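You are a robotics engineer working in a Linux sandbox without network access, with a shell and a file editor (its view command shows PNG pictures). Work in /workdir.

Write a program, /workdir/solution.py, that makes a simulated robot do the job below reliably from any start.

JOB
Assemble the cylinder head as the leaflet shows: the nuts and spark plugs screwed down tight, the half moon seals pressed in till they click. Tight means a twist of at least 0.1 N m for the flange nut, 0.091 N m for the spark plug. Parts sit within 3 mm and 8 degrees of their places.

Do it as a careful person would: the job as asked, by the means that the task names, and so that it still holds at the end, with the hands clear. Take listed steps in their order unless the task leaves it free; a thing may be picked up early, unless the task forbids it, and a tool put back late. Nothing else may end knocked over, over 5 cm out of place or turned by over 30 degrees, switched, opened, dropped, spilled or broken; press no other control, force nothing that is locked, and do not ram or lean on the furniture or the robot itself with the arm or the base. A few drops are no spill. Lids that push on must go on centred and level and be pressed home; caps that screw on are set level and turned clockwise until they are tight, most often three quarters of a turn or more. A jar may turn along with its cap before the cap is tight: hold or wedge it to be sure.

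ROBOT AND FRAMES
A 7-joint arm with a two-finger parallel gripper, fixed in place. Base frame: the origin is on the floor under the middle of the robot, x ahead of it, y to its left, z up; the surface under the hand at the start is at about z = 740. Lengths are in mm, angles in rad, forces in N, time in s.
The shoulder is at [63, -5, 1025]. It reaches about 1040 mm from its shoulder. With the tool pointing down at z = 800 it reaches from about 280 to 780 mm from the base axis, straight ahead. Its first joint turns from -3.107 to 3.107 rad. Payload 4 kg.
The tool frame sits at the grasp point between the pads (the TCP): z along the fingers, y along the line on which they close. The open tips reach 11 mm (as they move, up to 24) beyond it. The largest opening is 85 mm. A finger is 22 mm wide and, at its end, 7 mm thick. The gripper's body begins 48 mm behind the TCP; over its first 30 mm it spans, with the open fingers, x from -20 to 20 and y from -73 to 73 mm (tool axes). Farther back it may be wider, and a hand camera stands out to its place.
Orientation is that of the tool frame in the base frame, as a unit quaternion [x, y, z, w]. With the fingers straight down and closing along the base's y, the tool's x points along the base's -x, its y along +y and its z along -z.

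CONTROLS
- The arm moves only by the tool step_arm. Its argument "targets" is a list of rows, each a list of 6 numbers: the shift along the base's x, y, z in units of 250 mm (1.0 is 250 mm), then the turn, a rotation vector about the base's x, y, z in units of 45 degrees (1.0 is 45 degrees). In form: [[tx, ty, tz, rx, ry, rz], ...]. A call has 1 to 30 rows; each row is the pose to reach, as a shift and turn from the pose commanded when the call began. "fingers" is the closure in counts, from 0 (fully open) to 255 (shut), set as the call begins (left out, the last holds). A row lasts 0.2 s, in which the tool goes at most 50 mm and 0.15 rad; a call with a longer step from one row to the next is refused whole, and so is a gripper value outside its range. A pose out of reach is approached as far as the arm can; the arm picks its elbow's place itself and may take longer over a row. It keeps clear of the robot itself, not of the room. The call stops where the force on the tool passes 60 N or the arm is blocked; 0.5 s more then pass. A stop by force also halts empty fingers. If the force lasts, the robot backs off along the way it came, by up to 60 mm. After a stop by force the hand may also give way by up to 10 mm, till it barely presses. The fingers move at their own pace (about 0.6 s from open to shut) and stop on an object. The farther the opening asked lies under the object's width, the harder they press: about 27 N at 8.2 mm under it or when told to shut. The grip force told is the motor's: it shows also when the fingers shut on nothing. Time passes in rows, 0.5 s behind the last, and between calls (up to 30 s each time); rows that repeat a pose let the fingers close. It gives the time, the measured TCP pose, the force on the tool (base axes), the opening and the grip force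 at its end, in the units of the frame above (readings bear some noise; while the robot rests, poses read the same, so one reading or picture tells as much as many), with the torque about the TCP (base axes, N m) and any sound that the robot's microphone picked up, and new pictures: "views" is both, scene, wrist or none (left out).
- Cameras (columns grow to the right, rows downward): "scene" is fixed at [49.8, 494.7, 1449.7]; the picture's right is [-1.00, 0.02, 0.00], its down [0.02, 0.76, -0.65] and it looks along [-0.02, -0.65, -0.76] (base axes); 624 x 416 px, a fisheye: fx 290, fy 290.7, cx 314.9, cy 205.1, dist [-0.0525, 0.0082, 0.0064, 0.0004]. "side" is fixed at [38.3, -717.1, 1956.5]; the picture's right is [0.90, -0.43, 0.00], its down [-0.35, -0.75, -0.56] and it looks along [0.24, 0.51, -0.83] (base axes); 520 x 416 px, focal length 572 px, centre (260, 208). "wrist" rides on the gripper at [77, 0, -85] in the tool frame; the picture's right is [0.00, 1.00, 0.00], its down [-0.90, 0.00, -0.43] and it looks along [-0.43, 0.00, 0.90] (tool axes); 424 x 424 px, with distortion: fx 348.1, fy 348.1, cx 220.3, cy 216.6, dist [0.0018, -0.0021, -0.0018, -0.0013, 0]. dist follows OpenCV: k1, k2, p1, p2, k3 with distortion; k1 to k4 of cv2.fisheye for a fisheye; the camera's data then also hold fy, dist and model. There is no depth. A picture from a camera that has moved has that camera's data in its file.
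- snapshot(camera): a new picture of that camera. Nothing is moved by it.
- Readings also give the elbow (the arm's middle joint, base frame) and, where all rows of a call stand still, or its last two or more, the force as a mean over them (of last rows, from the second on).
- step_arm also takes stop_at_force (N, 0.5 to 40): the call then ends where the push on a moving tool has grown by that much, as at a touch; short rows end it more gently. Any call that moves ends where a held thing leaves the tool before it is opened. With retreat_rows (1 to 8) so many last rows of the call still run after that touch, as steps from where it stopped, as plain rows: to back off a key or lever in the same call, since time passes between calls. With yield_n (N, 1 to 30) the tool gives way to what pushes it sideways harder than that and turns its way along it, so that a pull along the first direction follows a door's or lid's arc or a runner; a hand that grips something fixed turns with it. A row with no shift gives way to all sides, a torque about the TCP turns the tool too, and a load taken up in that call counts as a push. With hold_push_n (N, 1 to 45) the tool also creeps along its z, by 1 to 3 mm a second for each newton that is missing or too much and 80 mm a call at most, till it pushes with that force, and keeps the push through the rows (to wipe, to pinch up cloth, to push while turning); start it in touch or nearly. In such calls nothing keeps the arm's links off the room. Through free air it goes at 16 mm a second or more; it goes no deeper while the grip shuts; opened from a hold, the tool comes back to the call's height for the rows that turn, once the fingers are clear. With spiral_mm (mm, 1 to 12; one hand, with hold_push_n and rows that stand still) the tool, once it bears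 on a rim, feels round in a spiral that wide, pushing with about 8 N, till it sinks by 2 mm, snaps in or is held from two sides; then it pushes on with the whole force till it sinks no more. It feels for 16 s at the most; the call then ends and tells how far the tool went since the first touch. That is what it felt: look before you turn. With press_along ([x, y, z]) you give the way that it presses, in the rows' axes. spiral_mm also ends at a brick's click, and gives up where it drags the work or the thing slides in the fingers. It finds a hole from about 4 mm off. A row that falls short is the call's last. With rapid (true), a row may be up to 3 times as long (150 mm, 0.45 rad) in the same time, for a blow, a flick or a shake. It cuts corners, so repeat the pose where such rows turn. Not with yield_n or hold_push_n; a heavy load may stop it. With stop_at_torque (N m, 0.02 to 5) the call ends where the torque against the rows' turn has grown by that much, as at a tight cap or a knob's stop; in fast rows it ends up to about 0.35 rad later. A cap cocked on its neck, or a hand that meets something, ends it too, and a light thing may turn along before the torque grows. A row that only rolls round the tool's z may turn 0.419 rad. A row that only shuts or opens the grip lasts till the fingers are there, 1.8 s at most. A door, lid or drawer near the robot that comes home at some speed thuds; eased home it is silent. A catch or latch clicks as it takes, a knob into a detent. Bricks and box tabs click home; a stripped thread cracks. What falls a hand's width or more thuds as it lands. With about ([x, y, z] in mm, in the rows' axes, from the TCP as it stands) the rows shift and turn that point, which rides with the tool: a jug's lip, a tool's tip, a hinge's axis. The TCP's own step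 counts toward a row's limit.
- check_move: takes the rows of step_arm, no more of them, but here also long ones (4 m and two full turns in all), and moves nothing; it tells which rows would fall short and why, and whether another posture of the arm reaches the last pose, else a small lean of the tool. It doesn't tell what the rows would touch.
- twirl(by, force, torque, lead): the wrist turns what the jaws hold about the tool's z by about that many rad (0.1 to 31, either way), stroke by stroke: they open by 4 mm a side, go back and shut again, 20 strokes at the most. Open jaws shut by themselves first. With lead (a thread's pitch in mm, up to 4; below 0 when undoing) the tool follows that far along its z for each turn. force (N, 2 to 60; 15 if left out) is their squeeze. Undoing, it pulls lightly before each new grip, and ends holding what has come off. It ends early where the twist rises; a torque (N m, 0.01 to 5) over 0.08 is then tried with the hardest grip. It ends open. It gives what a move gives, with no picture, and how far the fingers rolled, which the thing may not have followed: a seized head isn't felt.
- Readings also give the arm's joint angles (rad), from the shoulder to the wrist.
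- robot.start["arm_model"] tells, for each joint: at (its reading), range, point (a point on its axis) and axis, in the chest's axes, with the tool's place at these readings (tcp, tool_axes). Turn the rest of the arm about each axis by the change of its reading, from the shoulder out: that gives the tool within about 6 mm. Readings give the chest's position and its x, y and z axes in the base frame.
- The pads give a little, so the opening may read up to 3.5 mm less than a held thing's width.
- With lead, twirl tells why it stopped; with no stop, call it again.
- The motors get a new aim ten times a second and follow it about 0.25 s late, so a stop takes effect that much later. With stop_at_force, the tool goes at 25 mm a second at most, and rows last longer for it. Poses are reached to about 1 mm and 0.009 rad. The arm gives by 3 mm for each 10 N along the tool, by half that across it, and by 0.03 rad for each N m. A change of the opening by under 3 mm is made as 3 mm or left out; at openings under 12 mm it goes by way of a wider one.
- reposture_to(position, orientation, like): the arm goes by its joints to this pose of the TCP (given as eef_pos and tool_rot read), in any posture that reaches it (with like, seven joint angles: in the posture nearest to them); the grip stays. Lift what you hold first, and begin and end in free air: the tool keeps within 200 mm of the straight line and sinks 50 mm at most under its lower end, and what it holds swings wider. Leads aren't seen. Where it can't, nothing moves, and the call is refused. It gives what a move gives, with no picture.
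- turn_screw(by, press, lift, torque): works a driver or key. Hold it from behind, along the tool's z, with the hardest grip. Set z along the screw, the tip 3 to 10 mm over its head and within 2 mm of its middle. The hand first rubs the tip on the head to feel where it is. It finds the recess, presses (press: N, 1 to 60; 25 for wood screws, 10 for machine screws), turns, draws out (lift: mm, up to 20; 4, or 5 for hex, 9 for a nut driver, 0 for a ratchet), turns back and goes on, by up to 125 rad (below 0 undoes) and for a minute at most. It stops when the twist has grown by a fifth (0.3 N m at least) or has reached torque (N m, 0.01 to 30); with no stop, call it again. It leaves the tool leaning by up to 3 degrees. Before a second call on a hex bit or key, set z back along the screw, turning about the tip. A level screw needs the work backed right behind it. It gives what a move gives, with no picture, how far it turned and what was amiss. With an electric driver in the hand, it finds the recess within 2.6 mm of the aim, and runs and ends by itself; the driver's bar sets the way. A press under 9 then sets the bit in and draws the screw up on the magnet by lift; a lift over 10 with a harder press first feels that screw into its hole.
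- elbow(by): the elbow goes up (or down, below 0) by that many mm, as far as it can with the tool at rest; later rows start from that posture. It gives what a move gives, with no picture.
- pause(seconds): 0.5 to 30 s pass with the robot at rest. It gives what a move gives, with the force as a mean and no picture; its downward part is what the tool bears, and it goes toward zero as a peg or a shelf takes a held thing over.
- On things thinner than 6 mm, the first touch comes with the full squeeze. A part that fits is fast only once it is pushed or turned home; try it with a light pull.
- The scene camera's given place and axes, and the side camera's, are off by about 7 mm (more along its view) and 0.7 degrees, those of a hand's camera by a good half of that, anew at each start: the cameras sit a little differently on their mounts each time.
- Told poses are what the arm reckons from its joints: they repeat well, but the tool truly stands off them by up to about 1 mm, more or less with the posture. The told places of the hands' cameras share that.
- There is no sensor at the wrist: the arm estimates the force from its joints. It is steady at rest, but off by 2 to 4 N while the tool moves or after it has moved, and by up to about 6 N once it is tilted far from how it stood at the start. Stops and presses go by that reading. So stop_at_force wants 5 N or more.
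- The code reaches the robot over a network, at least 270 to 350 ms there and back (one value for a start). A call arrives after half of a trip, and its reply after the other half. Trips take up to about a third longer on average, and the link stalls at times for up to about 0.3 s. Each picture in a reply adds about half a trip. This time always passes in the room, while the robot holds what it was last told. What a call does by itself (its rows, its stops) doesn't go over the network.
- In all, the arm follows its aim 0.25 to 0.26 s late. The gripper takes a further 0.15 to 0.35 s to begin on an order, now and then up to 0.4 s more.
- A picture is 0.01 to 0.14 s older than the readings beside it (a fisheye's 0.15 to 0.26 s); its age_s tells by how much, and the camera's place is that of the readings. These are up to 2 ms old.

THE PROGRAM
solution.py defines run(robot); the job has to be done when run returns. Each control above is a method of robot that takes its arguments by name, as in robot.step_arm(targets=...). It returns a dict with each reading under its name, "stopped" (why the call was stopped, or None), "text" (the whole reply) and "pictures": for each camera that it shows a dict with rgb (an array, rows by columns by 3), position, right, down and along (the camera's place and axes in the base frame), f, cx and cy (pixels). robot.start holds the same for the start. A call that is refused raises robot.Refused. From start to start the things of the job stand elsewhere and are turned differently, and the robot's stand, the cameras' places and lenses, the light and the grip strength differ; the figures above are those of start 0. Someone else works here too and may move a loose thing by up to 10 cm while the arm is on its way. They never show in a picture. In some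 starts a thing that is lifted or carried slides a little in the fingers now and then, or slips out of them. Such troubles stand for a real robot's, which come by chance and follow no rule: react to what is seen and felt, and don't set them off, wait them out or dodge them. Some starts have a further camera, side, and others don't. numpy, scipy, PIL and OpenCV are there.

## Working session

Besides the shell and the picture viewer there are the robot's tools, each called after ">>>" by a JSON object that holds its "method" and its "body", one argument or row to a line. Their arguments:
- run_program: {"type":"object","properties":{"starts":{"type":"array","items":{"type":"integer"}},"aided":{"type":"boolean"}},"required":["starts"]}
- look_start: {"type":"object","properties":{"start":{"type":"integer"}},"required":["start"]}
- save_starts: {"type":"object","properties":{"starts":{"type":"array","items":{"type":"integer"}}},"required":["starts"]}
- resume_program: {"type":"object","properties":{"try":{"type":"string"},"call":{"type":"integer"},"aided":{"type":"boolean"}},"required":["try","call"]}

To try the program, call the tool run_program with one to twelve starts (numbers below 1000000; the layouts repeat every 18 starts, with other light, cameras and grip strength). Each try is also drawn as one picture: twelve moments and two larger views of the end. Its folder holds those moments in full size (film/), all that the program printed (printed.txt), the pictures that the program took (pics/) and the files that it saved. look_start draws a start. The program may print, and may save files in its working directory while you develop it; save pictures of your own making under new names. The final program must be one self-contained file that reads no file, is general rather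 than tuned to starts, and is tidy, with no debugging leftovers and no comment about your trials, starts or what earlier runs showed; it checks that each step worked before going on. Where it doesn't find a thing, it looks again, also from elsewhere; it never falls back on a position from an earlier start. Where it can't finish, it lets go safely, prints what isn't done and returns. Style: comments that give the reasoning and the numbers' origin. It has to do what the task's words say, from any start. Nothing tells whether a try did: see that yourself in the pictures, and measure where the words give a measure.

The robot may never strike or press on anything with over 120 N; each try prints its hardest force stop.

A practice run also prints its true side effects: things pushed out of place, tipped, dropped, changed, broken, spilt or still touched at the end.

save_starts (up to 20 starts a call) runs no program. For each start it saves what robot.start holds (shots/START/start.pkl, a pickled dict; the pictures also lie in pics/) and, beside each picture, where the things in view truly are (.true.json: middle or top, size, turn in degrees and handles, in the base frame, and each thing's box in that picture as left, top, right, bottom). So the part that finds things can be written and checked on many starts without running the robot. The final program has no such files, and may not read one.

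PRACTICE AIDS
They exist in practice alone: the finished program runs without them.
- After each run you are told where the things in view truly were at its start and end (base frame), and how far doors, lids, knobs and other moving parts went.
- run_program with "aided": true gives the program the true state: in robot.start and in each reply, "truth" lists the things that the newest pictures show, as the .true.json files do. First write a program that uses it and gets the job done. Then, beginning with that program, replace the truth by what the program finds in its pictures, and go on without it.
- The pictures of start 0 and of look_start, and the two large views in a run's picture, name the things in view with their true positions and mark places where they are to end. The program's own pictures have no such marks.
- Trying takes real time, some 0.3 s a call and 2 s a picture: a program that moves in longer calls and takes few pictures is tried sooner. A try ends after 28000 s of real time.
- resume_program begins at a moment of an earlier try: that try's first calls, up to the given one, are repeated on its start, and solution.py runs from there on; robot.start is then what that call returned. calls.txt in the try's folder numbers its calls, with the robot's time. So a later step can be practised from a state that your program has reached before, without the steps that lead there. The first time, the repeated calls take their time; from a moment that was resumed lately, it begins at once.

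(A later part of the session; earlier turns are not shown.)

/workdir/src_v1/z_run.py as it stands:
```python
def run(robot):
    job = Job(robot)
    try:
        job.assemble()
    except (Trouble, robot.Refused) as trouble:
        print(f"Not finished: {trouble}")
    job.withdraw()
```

```bash
cd /workdir; ls; wc -l src/*.py; cat src/a_geom.py src/d_arm.py
```

```text
__pycache__
arm0.py
base.py
build.py
crops.py
dev.py
ed.py
exp
fithead.py
fitlib.py
fitparts.py
hands.py
lg.sh
lib.py
mosaic.py
ov.py
ov.txt
pics
py
runs
shots
solution.py
src
src_bak_0100
src_v1
src_v2
start0
t1.py
t10.py
t11.py
t12.py
t13.py
t2.py
t3.py
t4.py
t5.py
t6.py
t7.py
t8.py
t9.py
tmp
viz.py
where.py
   149 src/a_geom.py
   194 src/b_models.py
   228 src/c_vision.py
   136 src/d_arm.py
   492 src/e_scene.py
   300 src/f_plan.py
   505 src/g_job.py
     9 src/z_run.py
  2013 total
import collections
import functools
import itertools

import cv2
import numpy as np
from scipy.spatial import ConvexHull
from scipy.spatial.transform import Rotation

# ---------------------------------------------------------------- geometry
# Lengths in mm, angles in rad. A pose is a 4 x 4 matrix in the base frame.

X, Y, Z = np.eye(3)
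rad = np.radians
norm = np.linalg.norm
TABLE = 740.0                   # height of the bench, from the task


class Trouble(Exception):
    """A step did not work; the caller may look again and retry."""


class Stuck(Exception):
    """There is nothing left to try."""


def unit(v):
    v = np.asarray(v, float)
    return v / (norm(v, axis=-1, keepdims=True) + 1e-12)


def wrap(a):
    return (a + np.pi) % (2 * np.pi) - np.pi


def rot(v):
    return Rotation.from_rotvec(v).as_matrix()


def rotvec(R):
    return Rotation.from_matrix(R[:3, :3]).as_rotvec()


def angle(a, b):
    return float(np.arccos(np.clip(unit(a) @ unit(b), -1, 1)))


def align(a, b):
    """The shortest turn that takes direction a to direction b."""
    return rot(unit(np.cross(a, b)) * angle(a, b))


def pose(p=(0, 0, 0), R=np.eye(3)):
    T = np.eye(4)
    T[:3, :3], T[:3, 3] = R, p
    return T


def turn(v):
    return pose(R=rot(v))


def inv(T):
    return pose(-T[:3, :3].T @ T[:3, 3], T[:3, :3].T)


def apply(T, P):
    return np.asarray(P, float) @ T[:3, :3].T + T[:3, 3]


def shifted(T, d):
    return pose(T[:3, 3] + d, T[:3, :3])


def backed(T, d):
    """A tool pose drawn back by d along its fingers."""
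    return shifted(T, -d * T[:3, 2])


def nudged(T, x):
    """T shifted by x[:3] and turned by x[3:6], both in its own axes."""
    return T @ pose(x[:3], rot(x[3:6]))


def levelled(T, z):
    """T stood upright at the height z."""
    return pose((*T[:2, 3], z), align(T[:3, 2], Z) @ T[:3, :3])


def heading(yaw, pitch=0.0, roll=0.0):
    """Tool axes with the fingers down and the hand camera looking towards yaw.

    pitch leans the fingers that way too (it lifts the camera), roll leans them sideways."""
    return rot(Z * yaw) @ rot(-Y * pitch) @ rot(X * roll) @ np.diag([-1.0, 1, -1])


def box(xs, ys, zs):
    return np.array(list(itertools.product(xs, ys, zs)), float)


def ring(centre, r, n, u=X, v=Y, start=0.0, end=2 * np.pi):
    t = np.linspace(start, end, n, endpoint=end - start < 6.28)[:, None]
    return np.asarray(centre, float) + r * (np.cos(t) * u + np.sin(t) * v)


def drum(a, b, r, n=12):
    """The corners of an n-sided cylinder from a to b."""
    R = align(Z, np.subtract(b, a))
    return np.vstack([ring(c, r, n, R[:, 0], R[:, 1]) for c in (a, b)])


class Body:
    """A solid made of convex pieces, each given by its corners."""

    def __init__(self, pieces):
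        self.pieces = pieces
        planes, points = [], []
        for corners in pieces:
            hull = ConvexHull(corners)
            faces = hull.equations
            planes.append(faces[np.unique(faces.round(3), axis=0, return_index=True)[1]])
            # Points along the creases stand for the piece when two bodies are tested for contact.
            for i, k in zip(*np.nonzero(hull.neighbors > np.arange(len(faces))[:, None])):
                if faces[i, :3] @ faces[hull.neighbors[i, k], :3] < 0.99:
                    a, b = corners[np.delete(hull.simplices[i], k)]
                    points.append(np.linspace(a, b, 2 + int(np.sqrt(norm(b - a)) * 0.7)))
        self.planes = np.vstack(planes)
        self.firsts = np.cumsum([0] + [len(p) for p in planes[:-1]])
        self.points = np.unique(np.vstack(points).round(2), axis=0)
        self.radius = norm(self.points, axis=1).max()

    def gap(self, P):
        """Distance from each point to the body (a lower bound; below 0 inside)."""
        return np.maximum.reduceat(self.planes[:, :3] @ P.T + self.planes[:, 3:], self.firsts).min(0)

    def lowest(self, T):
        """The height of the body's lowest point at the pose T."""
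        return (self.points @ T[2, :3]).min() + T[2, 3]

    def hides(self, P, eye, skin=0.4):
        """Whether the body, less its skin, lies between each point and the eye."""
        at_point = self.planes[:, :3] @ P.T + self.planes[:, 3:] + skin
        slope = self.planes[:, :3] @ (eye - P).T
        cross = -at_point / np.where(abs(slope) < 1e-9, 1e-9, slope)
        enter = np.maximum.reduceat(np.where(slope < 0, cross, 0), self.firsts)
        leave = np.minimum.reduceat(np.where(slope >= 0, cross, 1), self.firsts)
        return (np.maximum(enter, 0) < np.minimum(leave, 1)).any(0)




# ---------------------------------------------------------------- the arm

# Link lengths as robot.start["arm_model"] gives them.
UPPER_ARM, FOREARM, HAND = 420.8, 314.4, 309.5
SHOULDER = np.array([60.0, 0, 1025])
REACH = (252.0, 724.0)          # shoulder to wrist; the elbow's ends give 243 and 735


def posture(T):
    """Joint angles that put the tool at T with the elbow up; None if it is out of reach."""
    z = T[:3, 2]
    v = T[:3, 3] - HAND * z - SHOULDER
    d = norm(v)
    if not REACH[0] - 2 < d < REACH[1] + 2 or np.hypot(*v[:2]) < 150:
        return None
    azimuth = np.arctan2(v[1], v[0])
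    out = np.array([np.cos(azimuth), np.sin(azimuth), 0])
    left = np.array([-out[1], out[0], 0])
    elbow = np.arccos((d * d - UPPER_ARM ** 2 - FOREARM ** 2) / (2 * UPPER_ARM * FOREARM))
    rise = np.arcsin(v[2] / d) + np.arccos((UPPER_ARM ** 2 + d * d - FOREARM ** 2) / (2 * UPPER_ARM * d))
    fore = out * np.cos(rise - elbow) + Z * np.sin(rise - elbow)
    hinge, bend = unit(np.cross(fore, z)), angle(fore, z)
    twist = np.arctan2(-np.cross(left, hinge) @ fore, left @ hinge)
    spin = np.arctan2(np.cross(hinge, T[:3, 1]) @ z, -hinge @ T[:3, 1])
    return np.array([azimuth, np.pi / 2 - rise, 0, elbow, twist, bend, spin])


def strain(T):
    """How awkward a tool pose is for the arm: 0 is easy, inf is not to be used."""
    q = posture(T)
    # The joints end at 3.05 (5th, 7th) and 2.04 (6th); the wrist is singular where the 6th is 0.
    if q is None or abs(q[4]) > 1.75 or not 0.22 < q[5] < 1.93 or abs(q[6]) > 2.95:
        return np.inf
    return (0.3 * q[4] ** 2 + 0.05 * q[6] ** 2 + 8 * max(0, abs(q[6]) - 2.2) ** 2
            + 3 * max(0, 0.45 - q[5]) + 3 * max(0, q[5] - 1.75))


def to_polar(T):
    """A tool pose as the wrist's azimuth and radius, the TCP's height, the lean and the spin."""
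    wrist = T[:3, 3] - HAND * T[:3, 2] - SHOULDER
    azimuth = np.arctan2(wrist[1], wrist[0])
    R = rot(-Z * azimuth) @ T[:3, :3]
    lean = align(-Z, R[:, 2])
    x = lean.T @ R[:, 0]
    return np.array([azimuth, np.hypot(*wrist[:2]), T[2, 3], *rotvec(lean)[:2], np.arctan2(x[1], x[0])])


def from_polar(c):
    """The inverse of to_polar; the wrist is drawn in or out as far as the arm's reach asks."""
    R = rot(Z * c[0]) @ rot([c[3], c[4], 0]) @ heading(c[5] + np.pi)
    height = c[2] - HAND * R[2, 2] - SHOULDER[2]
    r = np.clip(c[1], *np.sqrt(np.maximum(np.square(REACH) - height ** 2, 0)))
    return pose(SHOULDER + [r * np.cos(c[0]), r * np.sin(c[0]), height] + HAND * R[:, 2], R)


def line_path(A, B, step=45.0, twist=0.14):
    """Poses along the straight line from A to B, within the limits of a row (50 mm, 0.15 rad)."""
    d, w = B[:3, 3] - A[:3, 3], rotvec(B[:3, :3] @ A[:3, :3].T)
    n = max(1, int(np.ceil(max(norm(d) / step, norm(w) / twist))))
    return [pose(A[:3, 3] + d * k / n, rot(w * k / n) @ A[:3, :3]) for k in range(1, n + 1)]


def polar_path(a, b, step):
    """Poses from a to b (polar), so that the way stays in reach and the last joint in range.

    The wrist takes the chord, which keeps a carried part over the bench, but stays 230 mm off the shoulder."""
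    def between(t):
        c, swing = a + (b - a) * t, np.clip(abs(b[0] - a[0]), 0.01, 3.0)
        chord = np.sin(swing) / (np.sin((1 - t) * swing) / a[1] + np.sin(t * swing) / b[1])
        c[1] = max(chord, min(a[1], b[1], 230))
        return from_polar(c)

    fine = [between(t) for t in np.linspace(0, 1, 25)]
    rows = np.cumsum([0] + [max(norm(Q[:3, 3] - P[:3, 3]) / step, norm(rotvec(Q @ inv(P))) / 0.135)
                            for P, Q in zip(fine, fine[1:])])
    marks = np.linspace(0, rows[-1], int(rows[-1]) + 2)[1:]
    return [between(t) for t in np.interp(marks, rows, np.linspace(0, 1, 25))]


def counts(width):
    """The closure to ask for an opening; the jaws are linear."""
    return int(np.clip(round(255 * (1 - width / STROKE)), 0, 255))


class Arm:
    """The robot's controls in terms of poses. Moves start from the measured pose, so nothing drifts."""

    def __init__(self, robot):
        self.robot, self.heard = robot, ""
        self.note(robot.start)

    def note(self, reply):
        self.reply = reply
        self.T = pose(reply["eef_pos"], Rotation.from_quat(reply["tool_rot"]).as_matrix())
        self.width = reply["grip_width"]
        self.stopped = reply.get("stopped") or ""
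        self.heard += str(reply.get("heard") or "")
        self.joints = np.array(reply["joint angles"], float)
        return reply

    def rows(self, path):
        return [[float(x) for x in (*(P[:3, 3] - self.T[:3, 3]) / 250,
                                    *rotvec(P[:3, :3] @ self.T[:3, :3].T) / (np.pi / 4))] for P in path]

    def follow(self, path, rest=0, views=None, **options):
        """Runs through the poses, in as few calls as may be. False if the arm stopped or fell short."""
        path = list(path) + [path[-1]] * rest
        while path:
            path[:1] = line_path(self.T, path[0], 48, 0.147)
            part = list(itertools.takewhile(
                lambda P: norm(rotvec(P[:3, :3] @ self.T[:3, :3].T)) < 2.9, path[:30]))
            path = path[len(part):]
            if views and not path:
                options["views"] = views
            self.note(self.robot.step_arm(targets=self.rows(part), **options))
            if self.stopped or "out of reach" in self.reply["text"]:
                return False
        return True

    def rise(self, z):
        self.follow(self.legs(self.T, z, 30)[0] or [self.T])

    def legs(self, T, over, step):
        """The way to T as three paths: up to the height over, across, and down."""
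        a, b, q = to_polar(self.T), to_polar(T), posture(T)
        a[5] = self.joints[6] + wrap(a[5] - self.joints[6])
        if q is not None:
            b[5] = q[6] + wrap(b[5] - q[6])
        up, down = a.copy(), b.copy()
        up[2], down[2] = max(a[2], over), max(b[2], over)
        return [polar_path(c, d, step) if norm(c - d) > 0.5 or c is up else []
                for c, d in ((a, up), (up, down), (down, b))]
```

```bash
cd /workdir; cat src/g_job.py src/z_run.py
```

```text
# ---------------------------------------------------------------- the job

# The leaflet's steps: each part and its seat in the head's frame.
STEPS = ([(TAPPET, pose((*p, FLOOR))) for p in BORES] + [(CAMSHAFT, pose(Z * RIM))]
         + [(CAP, pose((*p, RIM + 9))) for p in TOWERS] + [(NUT, pose((*p, RIM + 23.5))) for p in STUDS]
         + [(SEAL, pose((*p, RIM - 8.7))) for p in NOTCHES] + [(PLUG, pose((*p, BOSS_TOP + 21.5))) for p in BOSSES])
TIGHT = {NUT: 0.1, PLUG: 0.091}     # N m, from the task
LEAD = 1.25                         # the pitch of both threads
TRIES = 12                          # for each part
HIGH = TABLE + 320                  # the hand clears all that stands on the bench; the leaflet is 266 mm tall
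STILL = [[0.0] * 6]


def squeeze(grip):
    """The opening to ask for: 8.2 mm under a part's width gives the full force."""
    return max(0, grip.width - 12)


class Job:
    def __init__(self, robot):
        self.robot, self.arm = robot, Arm(robot)
        self.mount = Mount(self.arm.T, robot.start["pictures"]["wrist"])
        self.scene = self.planner = None
        self.before = None                  # the head's pose and its portraits, to tell later what is new on it
        self.held = self.grip = None        # the part in the jaws (in the tool frame) and how it was gripped
        self.as_seen = None                 # where the camera last saw that part, in the tool frame
        self.lost = None                    # a part that has gone astray, where it last was
        self.fallen = set()                 # the kinds of part of which one has fallen over the head
        self.failed = []                    # tool poses in which a grip went wrong
        self.searches = 0                   # how many of the wide searches have been made for the present part

    # ------------------------------------------------------------ moving and looking

    def drive(self, path, **options):
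        """Follows a path. Only a move that is meant to end at a touch may stop early."""
        done = self.arm.follow(path, **options)
        self.check_hold()
        if not done and "stop_at_force" not in options:
            raise Trouble(f"the arm stopped: {self.arm.stopped or 'out of reach'}")

    def check_hold(self):
        """Empty jaws go on shutting to the width they were asked for."""
        if self.held and (self.arm.width < squeeze(self.grip) + 1.5 or "left the tool" in self.arm.stopped):
            self.lost, self.held = Thing(self.held.shape, self.arm.T @ self.held.T), None
            raise Trouble(f"the {self.lost.shape.name} slipped out of the jaws")

    def slide(self, T, step=25.0, **options):
        self.drive(line_path(self.arm.T, T, step), **options)

    def feel(self, start, end, force, step=4.0):
        """Goes slowly along the line from start to end, till something pushes back with the force."""
        self.drive(line_path(start, end, step), stop_at_force=force)

    def go(self, T, opening=None, **options):
        """Goes to T by a free way, setting the jaws on the way."""
        if opening is not None:
            options["fingers"] = counts(opening)
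        self.unwind()
        self.drive(self.planner.route(self.arm, T, max(self.arm.width, opening or 0), self.held), **options)

    def unwind(self):
        """The arm places its elbow itself, and with the upper arm upright the first and third joints can wind up
        against each other. Well before one meets its end, the arm takes its usual posture again, high up."""
        if abs(self.arm.joints[2]) > 1.7:
            self.arm.rise(HIGH + 50)
            T = from_polar([np.clip(azimuth(self.arm.T[:3, 3]), -1, 1), 500, HIGH + 50, 0, 0, 0])
            if self.arm.T[2, 3] > HIGH - 20:
                self.arm.note(self.robot.reposture_to(position=T[:3, 3].tolist(), like=posture(T).tolist(),
                                                      orientation=Rotation.from_matrix(T[:3, :3]).as_quat().tolist()))
            self.check_hold()

    def jaws(self, width, **options):
        self.arm.note(self.robot.step_arm(targets=STILL, fingers=counts(width), **options))

    def picture(self):
        """The picture that came with the last move."""
        return View(self.arm.reply["pictures"]["wrist"], self.arm.T, self.arm.width, self.mount)

    def look(self, target, distance, but=(), turn_by=0.0):
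        """Two pictures of a point from different sides."""
        opening = None if self.held else STROKE
        poses = self.planner.vantages(target, distance, opening or self.arm.width, self.held, but, turn_by)
        views = []
        for T in sorted(poses, key=lambda T: norm(rotvec(inv(self.arm.T) @ T))):
            self.go(T, opening, views="wrist")
            views.append(self.picture())
        return views

    def look_from_above(self, T, over=HIGH):
        """A picture from T, or from as near to it as the arm gets, by a way so high that no map is needed."""
        options = {} if self.held else {"fingers": 0}
        self.unwind()
        path = [P for leg in self.arm.legs(T, over, 44) for P in leg]
        if not self.arm.follow(path, rest=1, views="wrist", **options):
            self.check_hold()
            self.arm.follow([self.arm.T], views="wrist")
        self.check_hold()
        return self.picture()

    def sweep(self, azimuths, radius, distance, pitch):
        """Pictures of a ring of the bench round the robot, beginning at the nearer end."""
        if radius < 450:        # further round, the folded arm would meet the cameras' mast
            azimuths = azimuths - max(0, azimuths.max() - np.pi / 2) - min(0, azimuths.min() + np.pi / 2)
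        if azimuth(self.arm.T[:3, 3]) * (azimuths[-1] - azimuths[0]) > azimuths.mean() * (azimuths[-1] - azimuths[0]):
            azimuths = azimuths[::-1]
        centre = np.array([*SHOULDER[:2], TABLE])
        return [self.look_from_above(looking(self.mount, centre + radius * rot(Z * a)[:, 0], distance, a + np.pi, pitch))
                for a in azimuths]

    def portray(self, head):
        """Four pictures of the head from different places and sides."""
        bearing = azimuth(head[:3, 3])
        left = np.sign(head[:3, 0] @ rot(Z * bearing)[:, 1])
        return [self.look_from_above(looking(self.mount, apply(head, (x * left, -20, 85)), 290, bearing + rad(180 + yaw),
                                             rad(pitch)), 0)
                for x, yaw, pitch in ((60, 100, 0), (70, 0, -18), (-70, 0, 8), (-60, -100, 0))]

    def survey(self):
        """Maps the bench from a near ring of pictures and a far ring round the head. The head's portraits also
        tell how the camera truly sits on the hand."""
        views = self.sweep(rad([90, 54, 18, -18, -54, -90]), 370, 450, rad(-10))
        self.mount.learn_wood(views)
        head = find_head(Plan(views))
        if head is None:
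            views += self.sweep(rad([-70, -42, -14, 14, 42, 70]), 600, 440, rad(-20))
            head = find_head(Plan(views))
        if head is None:
            raise Trouble("the cylinder head is not in sight")
        views += self.sweep(azimuth(head[:3, 3]) + rad([-56, -28, 0, 28, 56]), 670, 440, rad(-24))
        for _ in range(3):
            portraits = self.portray(head)
            fit = calibrate(head, portraits)
            if fit.match > 0.45:
                break
            self.mount.T = self.mount.told
            head = self.seek_head(head)
        else:
            raise Trouble("the cylinder head could not be measured")
        self.scene = Scene(Plan(views), Thing(HEAD, fit.T))
        self.planner = Planner(self.scene, self.mount)
        self.scene.take_stock(views + portraits)
        self.before = fit.T, portraits

    def seek_head(self, head):
        """Finds the head again after it has been moved, by up to 100 mm."""
        views = [self.look_from_above(looking(self.mount, head[:3, 3] + Z * 60, 420, azimuth(head[:3, 3]) + rad(yaw), rad(-10)))
                 for yaw in (130, 230)]
        fit = locate(HEAD, views, [levelled(head, TABLE)], 130, 0.8, 4)
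        if not fit or fit.match < 0.35:
            raise Trouble("the cylinder head is lost")
        return fit.T

    def fit_head(self, views, hidden):
        """The head in these pictures, which the fitted parts and the hidden solids partly cover. The search
        reaches past the spacing of its parallel edges, in case it has been pushed a little."""
        T, blockers = levelled(self.scene.head.T, TABLE), solids(self.scene.assembly()[1:]) + hidden
        fit = Fit(HEAD, T, views, STANDING, (6, 4, 2, 2), blockers)
        pushed = locate(HEAD, views, [T], 16, 0.06, 2, blockers=blockers)
        return pushed if pushed and pushed.match > fit.match + 0.03 else fit

    def measure_head(self, shape, seat, tried=0):
        """Two pictures of a seat, from other sides each time it is tried. They bring the head's pose up to date."""
        head = self.scene.head
        for attempt in range(tried, tried + 3):
            views = self.look(apply(head.T, seat[:3, 3] + Z * 15), 240, turn_by=rad(10 * attempt))
            fit = self.fit_head(views, [(shape.body, head.T @ seat)])
            if fit.match > 0.4:
                head.T = fit.T
                return views
            head.T = self.seek_head(head.T)
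        raise Trouble("the cylinder head could not be measured")

    # ------------------------------------------------------------ finding a part

    def find(self, shape):
        """A part of this shape, measured from close by. The credible ones on the map come first, then what the
        wide searches turn up, and last the doubtful ones."""
        scene = self.scene
        if self.lost:
            lost, self.lost, self.searches = self.lost, None, 0
            if not self.search_near(lost) and scene.head_gap(lost.at) < 150:
                self.search_head(lost.shape)
        for _ in range(25):
            part = scene.likeliest(shape)
            if self.searches < 2 and (part is None or scene.credit(part, shape) < CREDIBLE):
                self.searches += 1
                if not self.search_bench(shape):
                    self.search_head(shape)
                continue
            if part is None:
                break
            known = list(scene.loose)
            found = self.look_closely(part)
            if found and found.shape is shape:
                return found
            # Someone may have moved it, unless these pictures have shown where to.
            if not found and (part.checked or part.merit > CLEAR) and not scene.stray(part) and (
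                    sum(t.shape is part.shape for t in scene.loose) < sum(t.shape is part.shape for t in known)):
                self.search_near(part)
        raise Stuck(f"no {shape.name} is to be found")

    def search_near(self, lost):
        """Looks round the last place of a part that has been moved or has fallen. True if it turns up."""
        self.scene.losses.append(lost.at)
        return self.scene.seek(lost.shape, self.look(np.array([*lost.at[:2], TABLE + 10]), 340, turn_by=rad(15)))

    def search_head(self, shape):
        """Takes the head's portraits again and looks closely where something new lies on it or beside it."""
        views = self.portray(self.scene.head.T)
        self.scene.seek(shape, views)
        for mark in self.scene.changes(shape, *self.before, views):
            if self.look_closely(mark):
                break

    def look_closely(self, part):
        return self.scene.review(self.look(part.at, 170 + part.shape.body.radius, [part]), part)

    def search_bench(self, shape):
        """Looks over the whole bench again, each time from other places. True if a part of that shape turns up."""
        side = (-1) ** self.searches
        bearing = azimuth(self.scene.head.at) + rad(6 * side)
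        return self.scene.seek(shape, self.sweep(bearing + rad([-64, -32, 0, 32, 64]), 360, 400, rad(8 * side - 12))
                               + self.sweep(bearing + rad([-52, -26, 0, 26, 52]), 620, 400, rad(-10 * side - 25)))

    # ------------------------------------------------------------ getting a part

    def fetch(self, shape, seat):
        """Ends with a part in the jaws, held so that it can go on its seat. A part that is out of easy reach,
        hemmed in or lying wrong is first put down elsewhere, upright, in up to three steps."""
        def usable(grip):
            return not any(norm(grip.T[:3, 3] - T[:3, 3]) < 8 and norm(rotvec(inv(T) @ grip.T)) < 0.3 for T in self.failed)

        for _ in range(4):
            part = self.find(shape)
            grip = self.planner.direct(part, seat, usable)
            if grip:
                return self.pick(part, grip)
            grip = self.planner.restaging(part, usable)
            if grip:
                self.pick(part, grip, square=False)
                self.put_down()
            else:
                self.failed = []
                self.drag(part)
        raise Trouble(f"a {shape.name} won't stand upright")

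    def drag(self, part):
        """Slides a hemmed-in part into the open; the finger tips hold better on it than it does on the metal."""
        way = self.planner.dragging(part)
        if not way:
            self.scene.refuted.append(part.at)      # the others first
            raise Trouble(f"a {part.shape.name} lies where the hand can't get at it")
        T, shift = way
        self.go(backed(T, HOVER), 0)
        self.feel(backed(T, HOVER), backed(T, -5), 6)
        self.drive(line_path(self.arm.T, shifted(self.arm.T, shift), 3), hold_push_n=8)
        self.slide(backed(self.arm.T, HOVER), 15)
        part.T = shifted(part.T, shift)

    def reach_for(self, part, grip):
        """Brings the open jaws round a part, after a last look that it is still there."""
        shape, T = part.shape, grip.T
        self.go(backed(T, HOVER), grip.opening, views="wrist")
        view = self.picture()
        blockers = in_the_way(solids(self.scene.things([part])), [view], part.at, shape.body.radius)
        check = Fit(shape, part.T, [view], [3, 3, 0.3, 0.01, 0.01, 0.1], (6, 4, 2, 2), blockers)
        if check.seen > 25 and (check.match < 0.22 or norm(check.T[:3, 3] - part.at) > 3):
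            raise Trouble(f"the {shape.name} is no longer where it was")
        self.feel(backed(T, HOVER), T, 8, 5)
        if norm(self.arm.T[:3, 3] - T[:3, 3]) > 2.5:
            self.failed.append(T)
            raise Trouble(f"the fingers met something on the way to the {shape.name}")

    def pick(self, part, grip, square=True):
        """Takes a part and lifts it. If it has to lie square in the jaws, they must stop at its width: the pads
        give by up to 3.5 mm, and a nut may be caught by its flange or its corners."""
        shape = part.shape
        self.reach_for(part, grip)
        self.jaws(squeeze(grip), views="wrist")
        excess = self.arm.width - grip.width
        if self.arm.width < squeeze(grip) + 1.5 or square and not -4.5 < excess < (4.5 if shape is NUT else 2):
            self.failed.append(grip.T)
            self.jaws(grip.opening)
            raise Trouble(f"the jaws did not shut on the {shape.name} as they should")
        # The jaws centre the part and square it up; across them it stays where the arm met it.
        short = apply(inv(self.arm.T), grip.T[:3, 3]) * [1, 0, 1]
        self.held, self.grip = Thing(shape, shifted(grip.g, short)), grip
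        self.scene.loose = [thing for thing in self.scene.loose if thing is not part]
        self.as_seen = self.in_hand(self.held.T, [0]).T
        self.slide(shifted(self.arm.T, Z * 30), 10)

    def in_hand(self, g, drops):
        """Where the camera sees the held part in the tool frame; it is sought at g and so many mm lower."""
        view = self.picture()
        across = 0.25 if view.tool[2, 2] < -0.99 else 2         # a part slides the way its weight pulls
        fits = [Fit(self.held.shape, shifted(view.tool @ g, -Z * drop), [view], [across, 0.3, 4, 0.01, 0.03, 0.01],
                    (6, 4, 2, 2), axes=view.tool[:3, :3]) for drop in drops]
        best = max(fits, key=lambda fit: fit.match + 0.03 * (fit is fits[0]))
        return Thing(self.held.shape, inv(view.tool) @ best.T, best.match)

    def allow_for_sliding(self):
        """Compares the held part with how it was last seen; that way the model's own errors drop out."""
        seen = self.in_hand(self.as_seen, [0, 3, 6])
        slide = (seen.at - self.as_seen[:3, 3]) * [1, 0, 1]
        if seen.merit > CLEAR and norm(slide) > 0.9:
            self.held.T, self.as_seen = shifted(self.held.T, slide), seen.T

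    def put_down(self):
        """Lays the held part on a free spot."""
        for _ in range(3):
            T = self.planner.putting_down(self.held.shape, self.grip._replace(g=self.held.T))
            if T is None:
                break
            self.go(shifted(T, Z * 25))
            self.feel(shifted(T, Z * 25), shifted(T, -Z * 20), 7)
            part = Thing(self.held.shape, self.arm.T @ self.held.T, 2)
            if self.arm.stopped and self.arm.T[2, 3] < T[2, 3] + 8:
                self.release()
                return self.scene.loose.append(part)
            self.planner.taken.append(part.at)      # something lies there that was not seen, or the bench ends
        raise Trouble(f"there is no room to put the {self.held.shape.name} down")

    def release(self):
        self.held = None
        self.jaws(self.grip.opening)
        self.slide(backed(self.arm.T, HOVER), 15)

    # ------------------------------------------------------------ fitting a part

    def carry_to(self, seat):
        """Brings the held part over its seat, clear of the studs, and checks there that the head has not been
        moved and whether the part has slid. Returns the tool pose that has the part on its seat."""
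        shape, head = self.held.shape, self.scene.head
        for attempt in range(3):
            _, turned = self.planner.placing(shape, seat, self.grip)
            if turned is None:
                raise Trouble(f"the hand can't get to the {shape.name}'s place")
            rise = STUD_TOP + 20 - shape.body.lowest(seat)
            self.go(shifted(head.T @ turned @ inv(self.held.T), Z * rise), views="wrist")
            self.allow_for_sliding()
            view = self.picture()
            check = self.fit_head([view], [(shape.body, view.tool @ self.held.T)])
            # One picture places the seat to 2 mm or so.
            if check.match > 0.35 and norm(apply(check.T, seat[:3, 3]) - apply(head.T, seat[:3, 3])) < 2.5 + 2 * attempt:
                return head.T @ turned @ inv(self.held.T)
            self.measure_head(shape, seat)
        raise Trouble("the cylinder head could not be measured")

    def set_in(self, seat):
        """Lowers the held part on to its seat, or on to the start of its thread."""
        shape = self.held.shape
        entry = HANDLING[shape].entry
        # Heights over the seat: where the way down ends, and under which the part has gone in. The arm gives
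        # by 2 mm under the force of a touch, so the way ends that much below where it is to stop.
        goal, caught = {NUT: (entry - 3, entry + 2.5), PLUG: (2, entry - 3), SEAL: (-3, 8),
                        CAMSHAFT: (-3, 4)}.get(shape, (-2.5, entry - 5))
        for _ in range(3):
            T = self.carry_to(seat)
            slid = max(0, (T @ self.grip.g)[2, 3] - (T @ self.held.T)[2, 3])
            start, end = shifted(T, Z * (entry + 8)), shifted(T, Z * (goal - slid))
            self.slide(start, 5, rest=1, stop_at_force=12)
            self.feel(start, end, 9 if shape is CAMSHAFT else 6, 3)
            # A nut sinks by only 2 mm where it is centred on its stud, too little to tell by its height.
            if shape is NUT or shape in (TAPPET, CAP, PLUG) and self.arm.T[2, 3] > T[2, 3] + caught:
                self.arm.note(self.robot.step_arm(targets=STILL * 3, hold_push_n=8, spiral_mm=3, press_along=[0, 0, -1]))
                self.check_hold()
            if shape is SEAL and self.arm.T[2, 3] < T[2, 3] + entry - 4:
                self.feel(self.arm.T, end, 15, 2)       # wedged in, it stays when it is let go
            height = self.arm.T[2, 3] - T[2, 3]
            if shape is NUT and goal - slid - 2 < height < caught:      # the stud tells where it sits in the jaws
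                self.held.T = shifted(self.held.T, Z * (height - entry))
                return
            if shape is not NUT and height < caught:
                return
            self.slide(shifted(self.arm.T, Z * (entry + 15 - min(height, 0))), 10)
            self.measure_head(shape, seat)
        raise Trouble(f"the {shape.name} won't go into its place")

    def screw_down(self, shape, seat, found):
        """Turns a nut or a plug till the twist rises; True if it did. found is its pose in the head's frame if it
        has been let go. The first try asks for half as much again as the task, for the doubt in the arm's
        reading; a later one for a quarter more, in case the pads slipped on the plug's ceramic."""
        head = self.scene.head
        if self.held:
            g, self.held = self.held.T, None
        else:
            part = Thing(shape, head.T @ levelled(pose(seat[:3, 3], found[:3, :3]), found[2, 3]))
            _, self.grip = cheapest([(grip.cost, grip) for grip in fitting_grips(part)],
                                    lambda grip: self.planner.effort(grip.T, grip))
            if not self.grip:
                raise Trouble(f"the hand can't get at the {shape.name}")
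            self.reach_for(part, self.grip)
            g = self.grip.g
        while True:
            # The hand follows the thread whether the part does or not, so it is let go 3 mm past the seat at most.
            left = (self.arm.T @ g)[2, 3] - (head.T @ seat)[2, 3] + 3
            self.arm.note(self.robot.twirl(by=float(np.clip(2 * np.pi * left / LEAD, 3, 31)), lead=LEAD,
                                           torque=TIGHT[shape] * (1.5 if found is None else 1.25)))
            sunk = left - ((self.arm.T @ g)[2, 3] - (head.T @ seat)[2, 3] + 3)
            if self.arm.stopped or left - sunk < 1 or sunk < 0.5:
                break
            if g[2, 3] > self.grip.g[2, 3] + 1:         # it had slid in the jaws; now that it is on, take it deeper
                self.feel(self.arm.T, backed(self.arm.T, self.grip.g[2, 3] - g[2, 3]), 6, 2)
                g = self.grip.g
        # The jaws end 8 mm wider than what they held; that tells a nut from a bare stud.
        tight = "torque asked" in self.arm.stopped and self.arm.width > self.grip.width + 4
        self.slide(backed(self.arm.T, HOVER), 15)
        return tight

    def press_home(self, seat):
        """Presses a seal in with the shut fingers; True if it has clicked. A push fit takes up to 30 N, and the
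        arm's reading of the force may be 4 N off."""
        if self.held:
            self.release()
        H = self.scene.head.T
        T = min((tool_at(apply(H @ seat, Z * 8.7), side * H[:3, 0], -Z, 0) for side in SIDES), key=strain)
        self.go(backed(T, 20), 0)
        self.feel(backed(T, 20), backed(T, -4), 7, 3)
        self.arm.note(self.robot.step_arm(targets=STILL * 12, hold_push_n=36))
        self.slide(backed(T, HOVER), 15)
        return "snap" in self.arm.heard or "click" in self.arm.heard

    def fasten(self, shape, seat, found):
        """Does what makes a part that is in its place fast there. True if the hand felt or heard it go home."""
        if shape is SEAL:
            return self.press_home(seat)
        if shape in TIGHT:
            return self.screw_down(shape, seat, found)
        if not self.held:       # it is stuck above its seat: take it out and set it in anew
            part = Thing(shape, self.scene.head.T @ found)
            grip = self.planner.direct(part, seat, lambda grip: True)
            if not grip:
                raise Trouble(f"the hand can't get at the {shape.name}")
            self.pick(part, grip)
            self.set_in(seat)
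        bears = (self.arm.T @ self.held.T)[2, 3] < (self.scene.head.T @ seat)[2, 3] + 2
        self.release()
        return bears

    def install(self, shape, seat):
        """Fits one part and checks it. After a mishap it goes on from wherever the part turns out to be."""
        placed, firm, found, self.searches = False, 0, None, 0      # firm: how often in a row it felt home
        for attempt in range(TRIES):
            try:
                if self.lost and self.scene.head_gap(self.lost.at) < 20:
                    self.fallen.add(self.lost.shape)
                if not placed and not self.held and shape in self.fallen:       # it may have dropped into this very seat
                    found = self.scene.examine(self.measure_head(shape, seat, attempt), shape, seat)
                    placed = found is not None
                if not placed:
                    if not self.held:
                        self.fetch(shape, seat)
                    self.arm.heard = ""
                    self.set_in(seat)
                    placed, firm, found = True, 0, None
                if self.held or found is not None:
                    last, found = found, None
                    firm = firm + 1 if self.fasten(shape, seat, last) else 0
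                found = self.scene.examine(self.measure_head(shape, seat, attempt), shape, seat)
                if found is None:
                    placed, self.lost = False, self.lost or Thing(shape, self.scene.head.T @ seat)
                    raise Trouble(f"the {shape.name} has left its place")
                self.lost = None
                # The pictures tell a height to about 3 mm, so the hand has the first say. A part that needs no
                # fastening may also have dropped into its seat as it was let go.
                above = found[2, 3] - seat[2, 3]
                if above < 2 + 1.5 * firm if firm else above < 1 and shape in (TAPPET, CAMSHAFT, CAP):
                    return self.scene.fitted.append((shape, seat))
                print(f"The {shape.name} is not home yet.")
            except (Trouble, self.robot.Refused) as trouble:
                print(f"Trying again: {trouble}.")
                self.recover()
        raise Stuck(f"the {shape.name} could not be fitted")

    def recover(self):
        """Draws the hand back, and lays down what it holds so that the next try begins afresh."""
        try:
            if self.held:
                self.slide(shifted(self.arm.T, Z * 30), 10)
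                self.put_down()
            else:
                self.slide(backed(self.arm.T, 30), 15)
        except (Trouble, self.robot.Refused) as trouble:
            print(f"Trying again: {trouble}.")

    def assemble(self):
        self.survey()
        for shape, seat in STEPS:
            if self.scene.fitted and self.scene.fitted[-1][0] is not shape:
                self.before = self.scene.head.T, self.portray(self.scene.head.T)
            self.install(shape, seat)

    def withdraw(self):
        """Takes the hand up and clear. A part that is still held is lowered till it bears, and let go."""
        if self.held:
            self.arm.follow(line_path(self.arm.T, shifted(self.arm.T, Z * (TABLE - self.arm.T[2, 3])), 5), stop_at_force=7)
            self.jaws(self.grip.opening)
        self.arm.rise(HIGH)

    def left_to_do(self):
        done = len(self.scene.fitted) if self.scene else 0
        names = collections.Counter(shape.name for shape, _ in STEPS[done:])
        return ", ".join(f"{count} x {name}" for name, count in names.items())


def run(robot):
    job = Job(robot)
    try:
        job.assemble()
        print("The cylinder head is assembled.")
    except (Trouble, Stuck, robot.Refused) as trouble:
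        print(f"Not finished: {trouble}. Still to fit: {job.left_to_do()}.")
    finally:
        job.withdraw()
```

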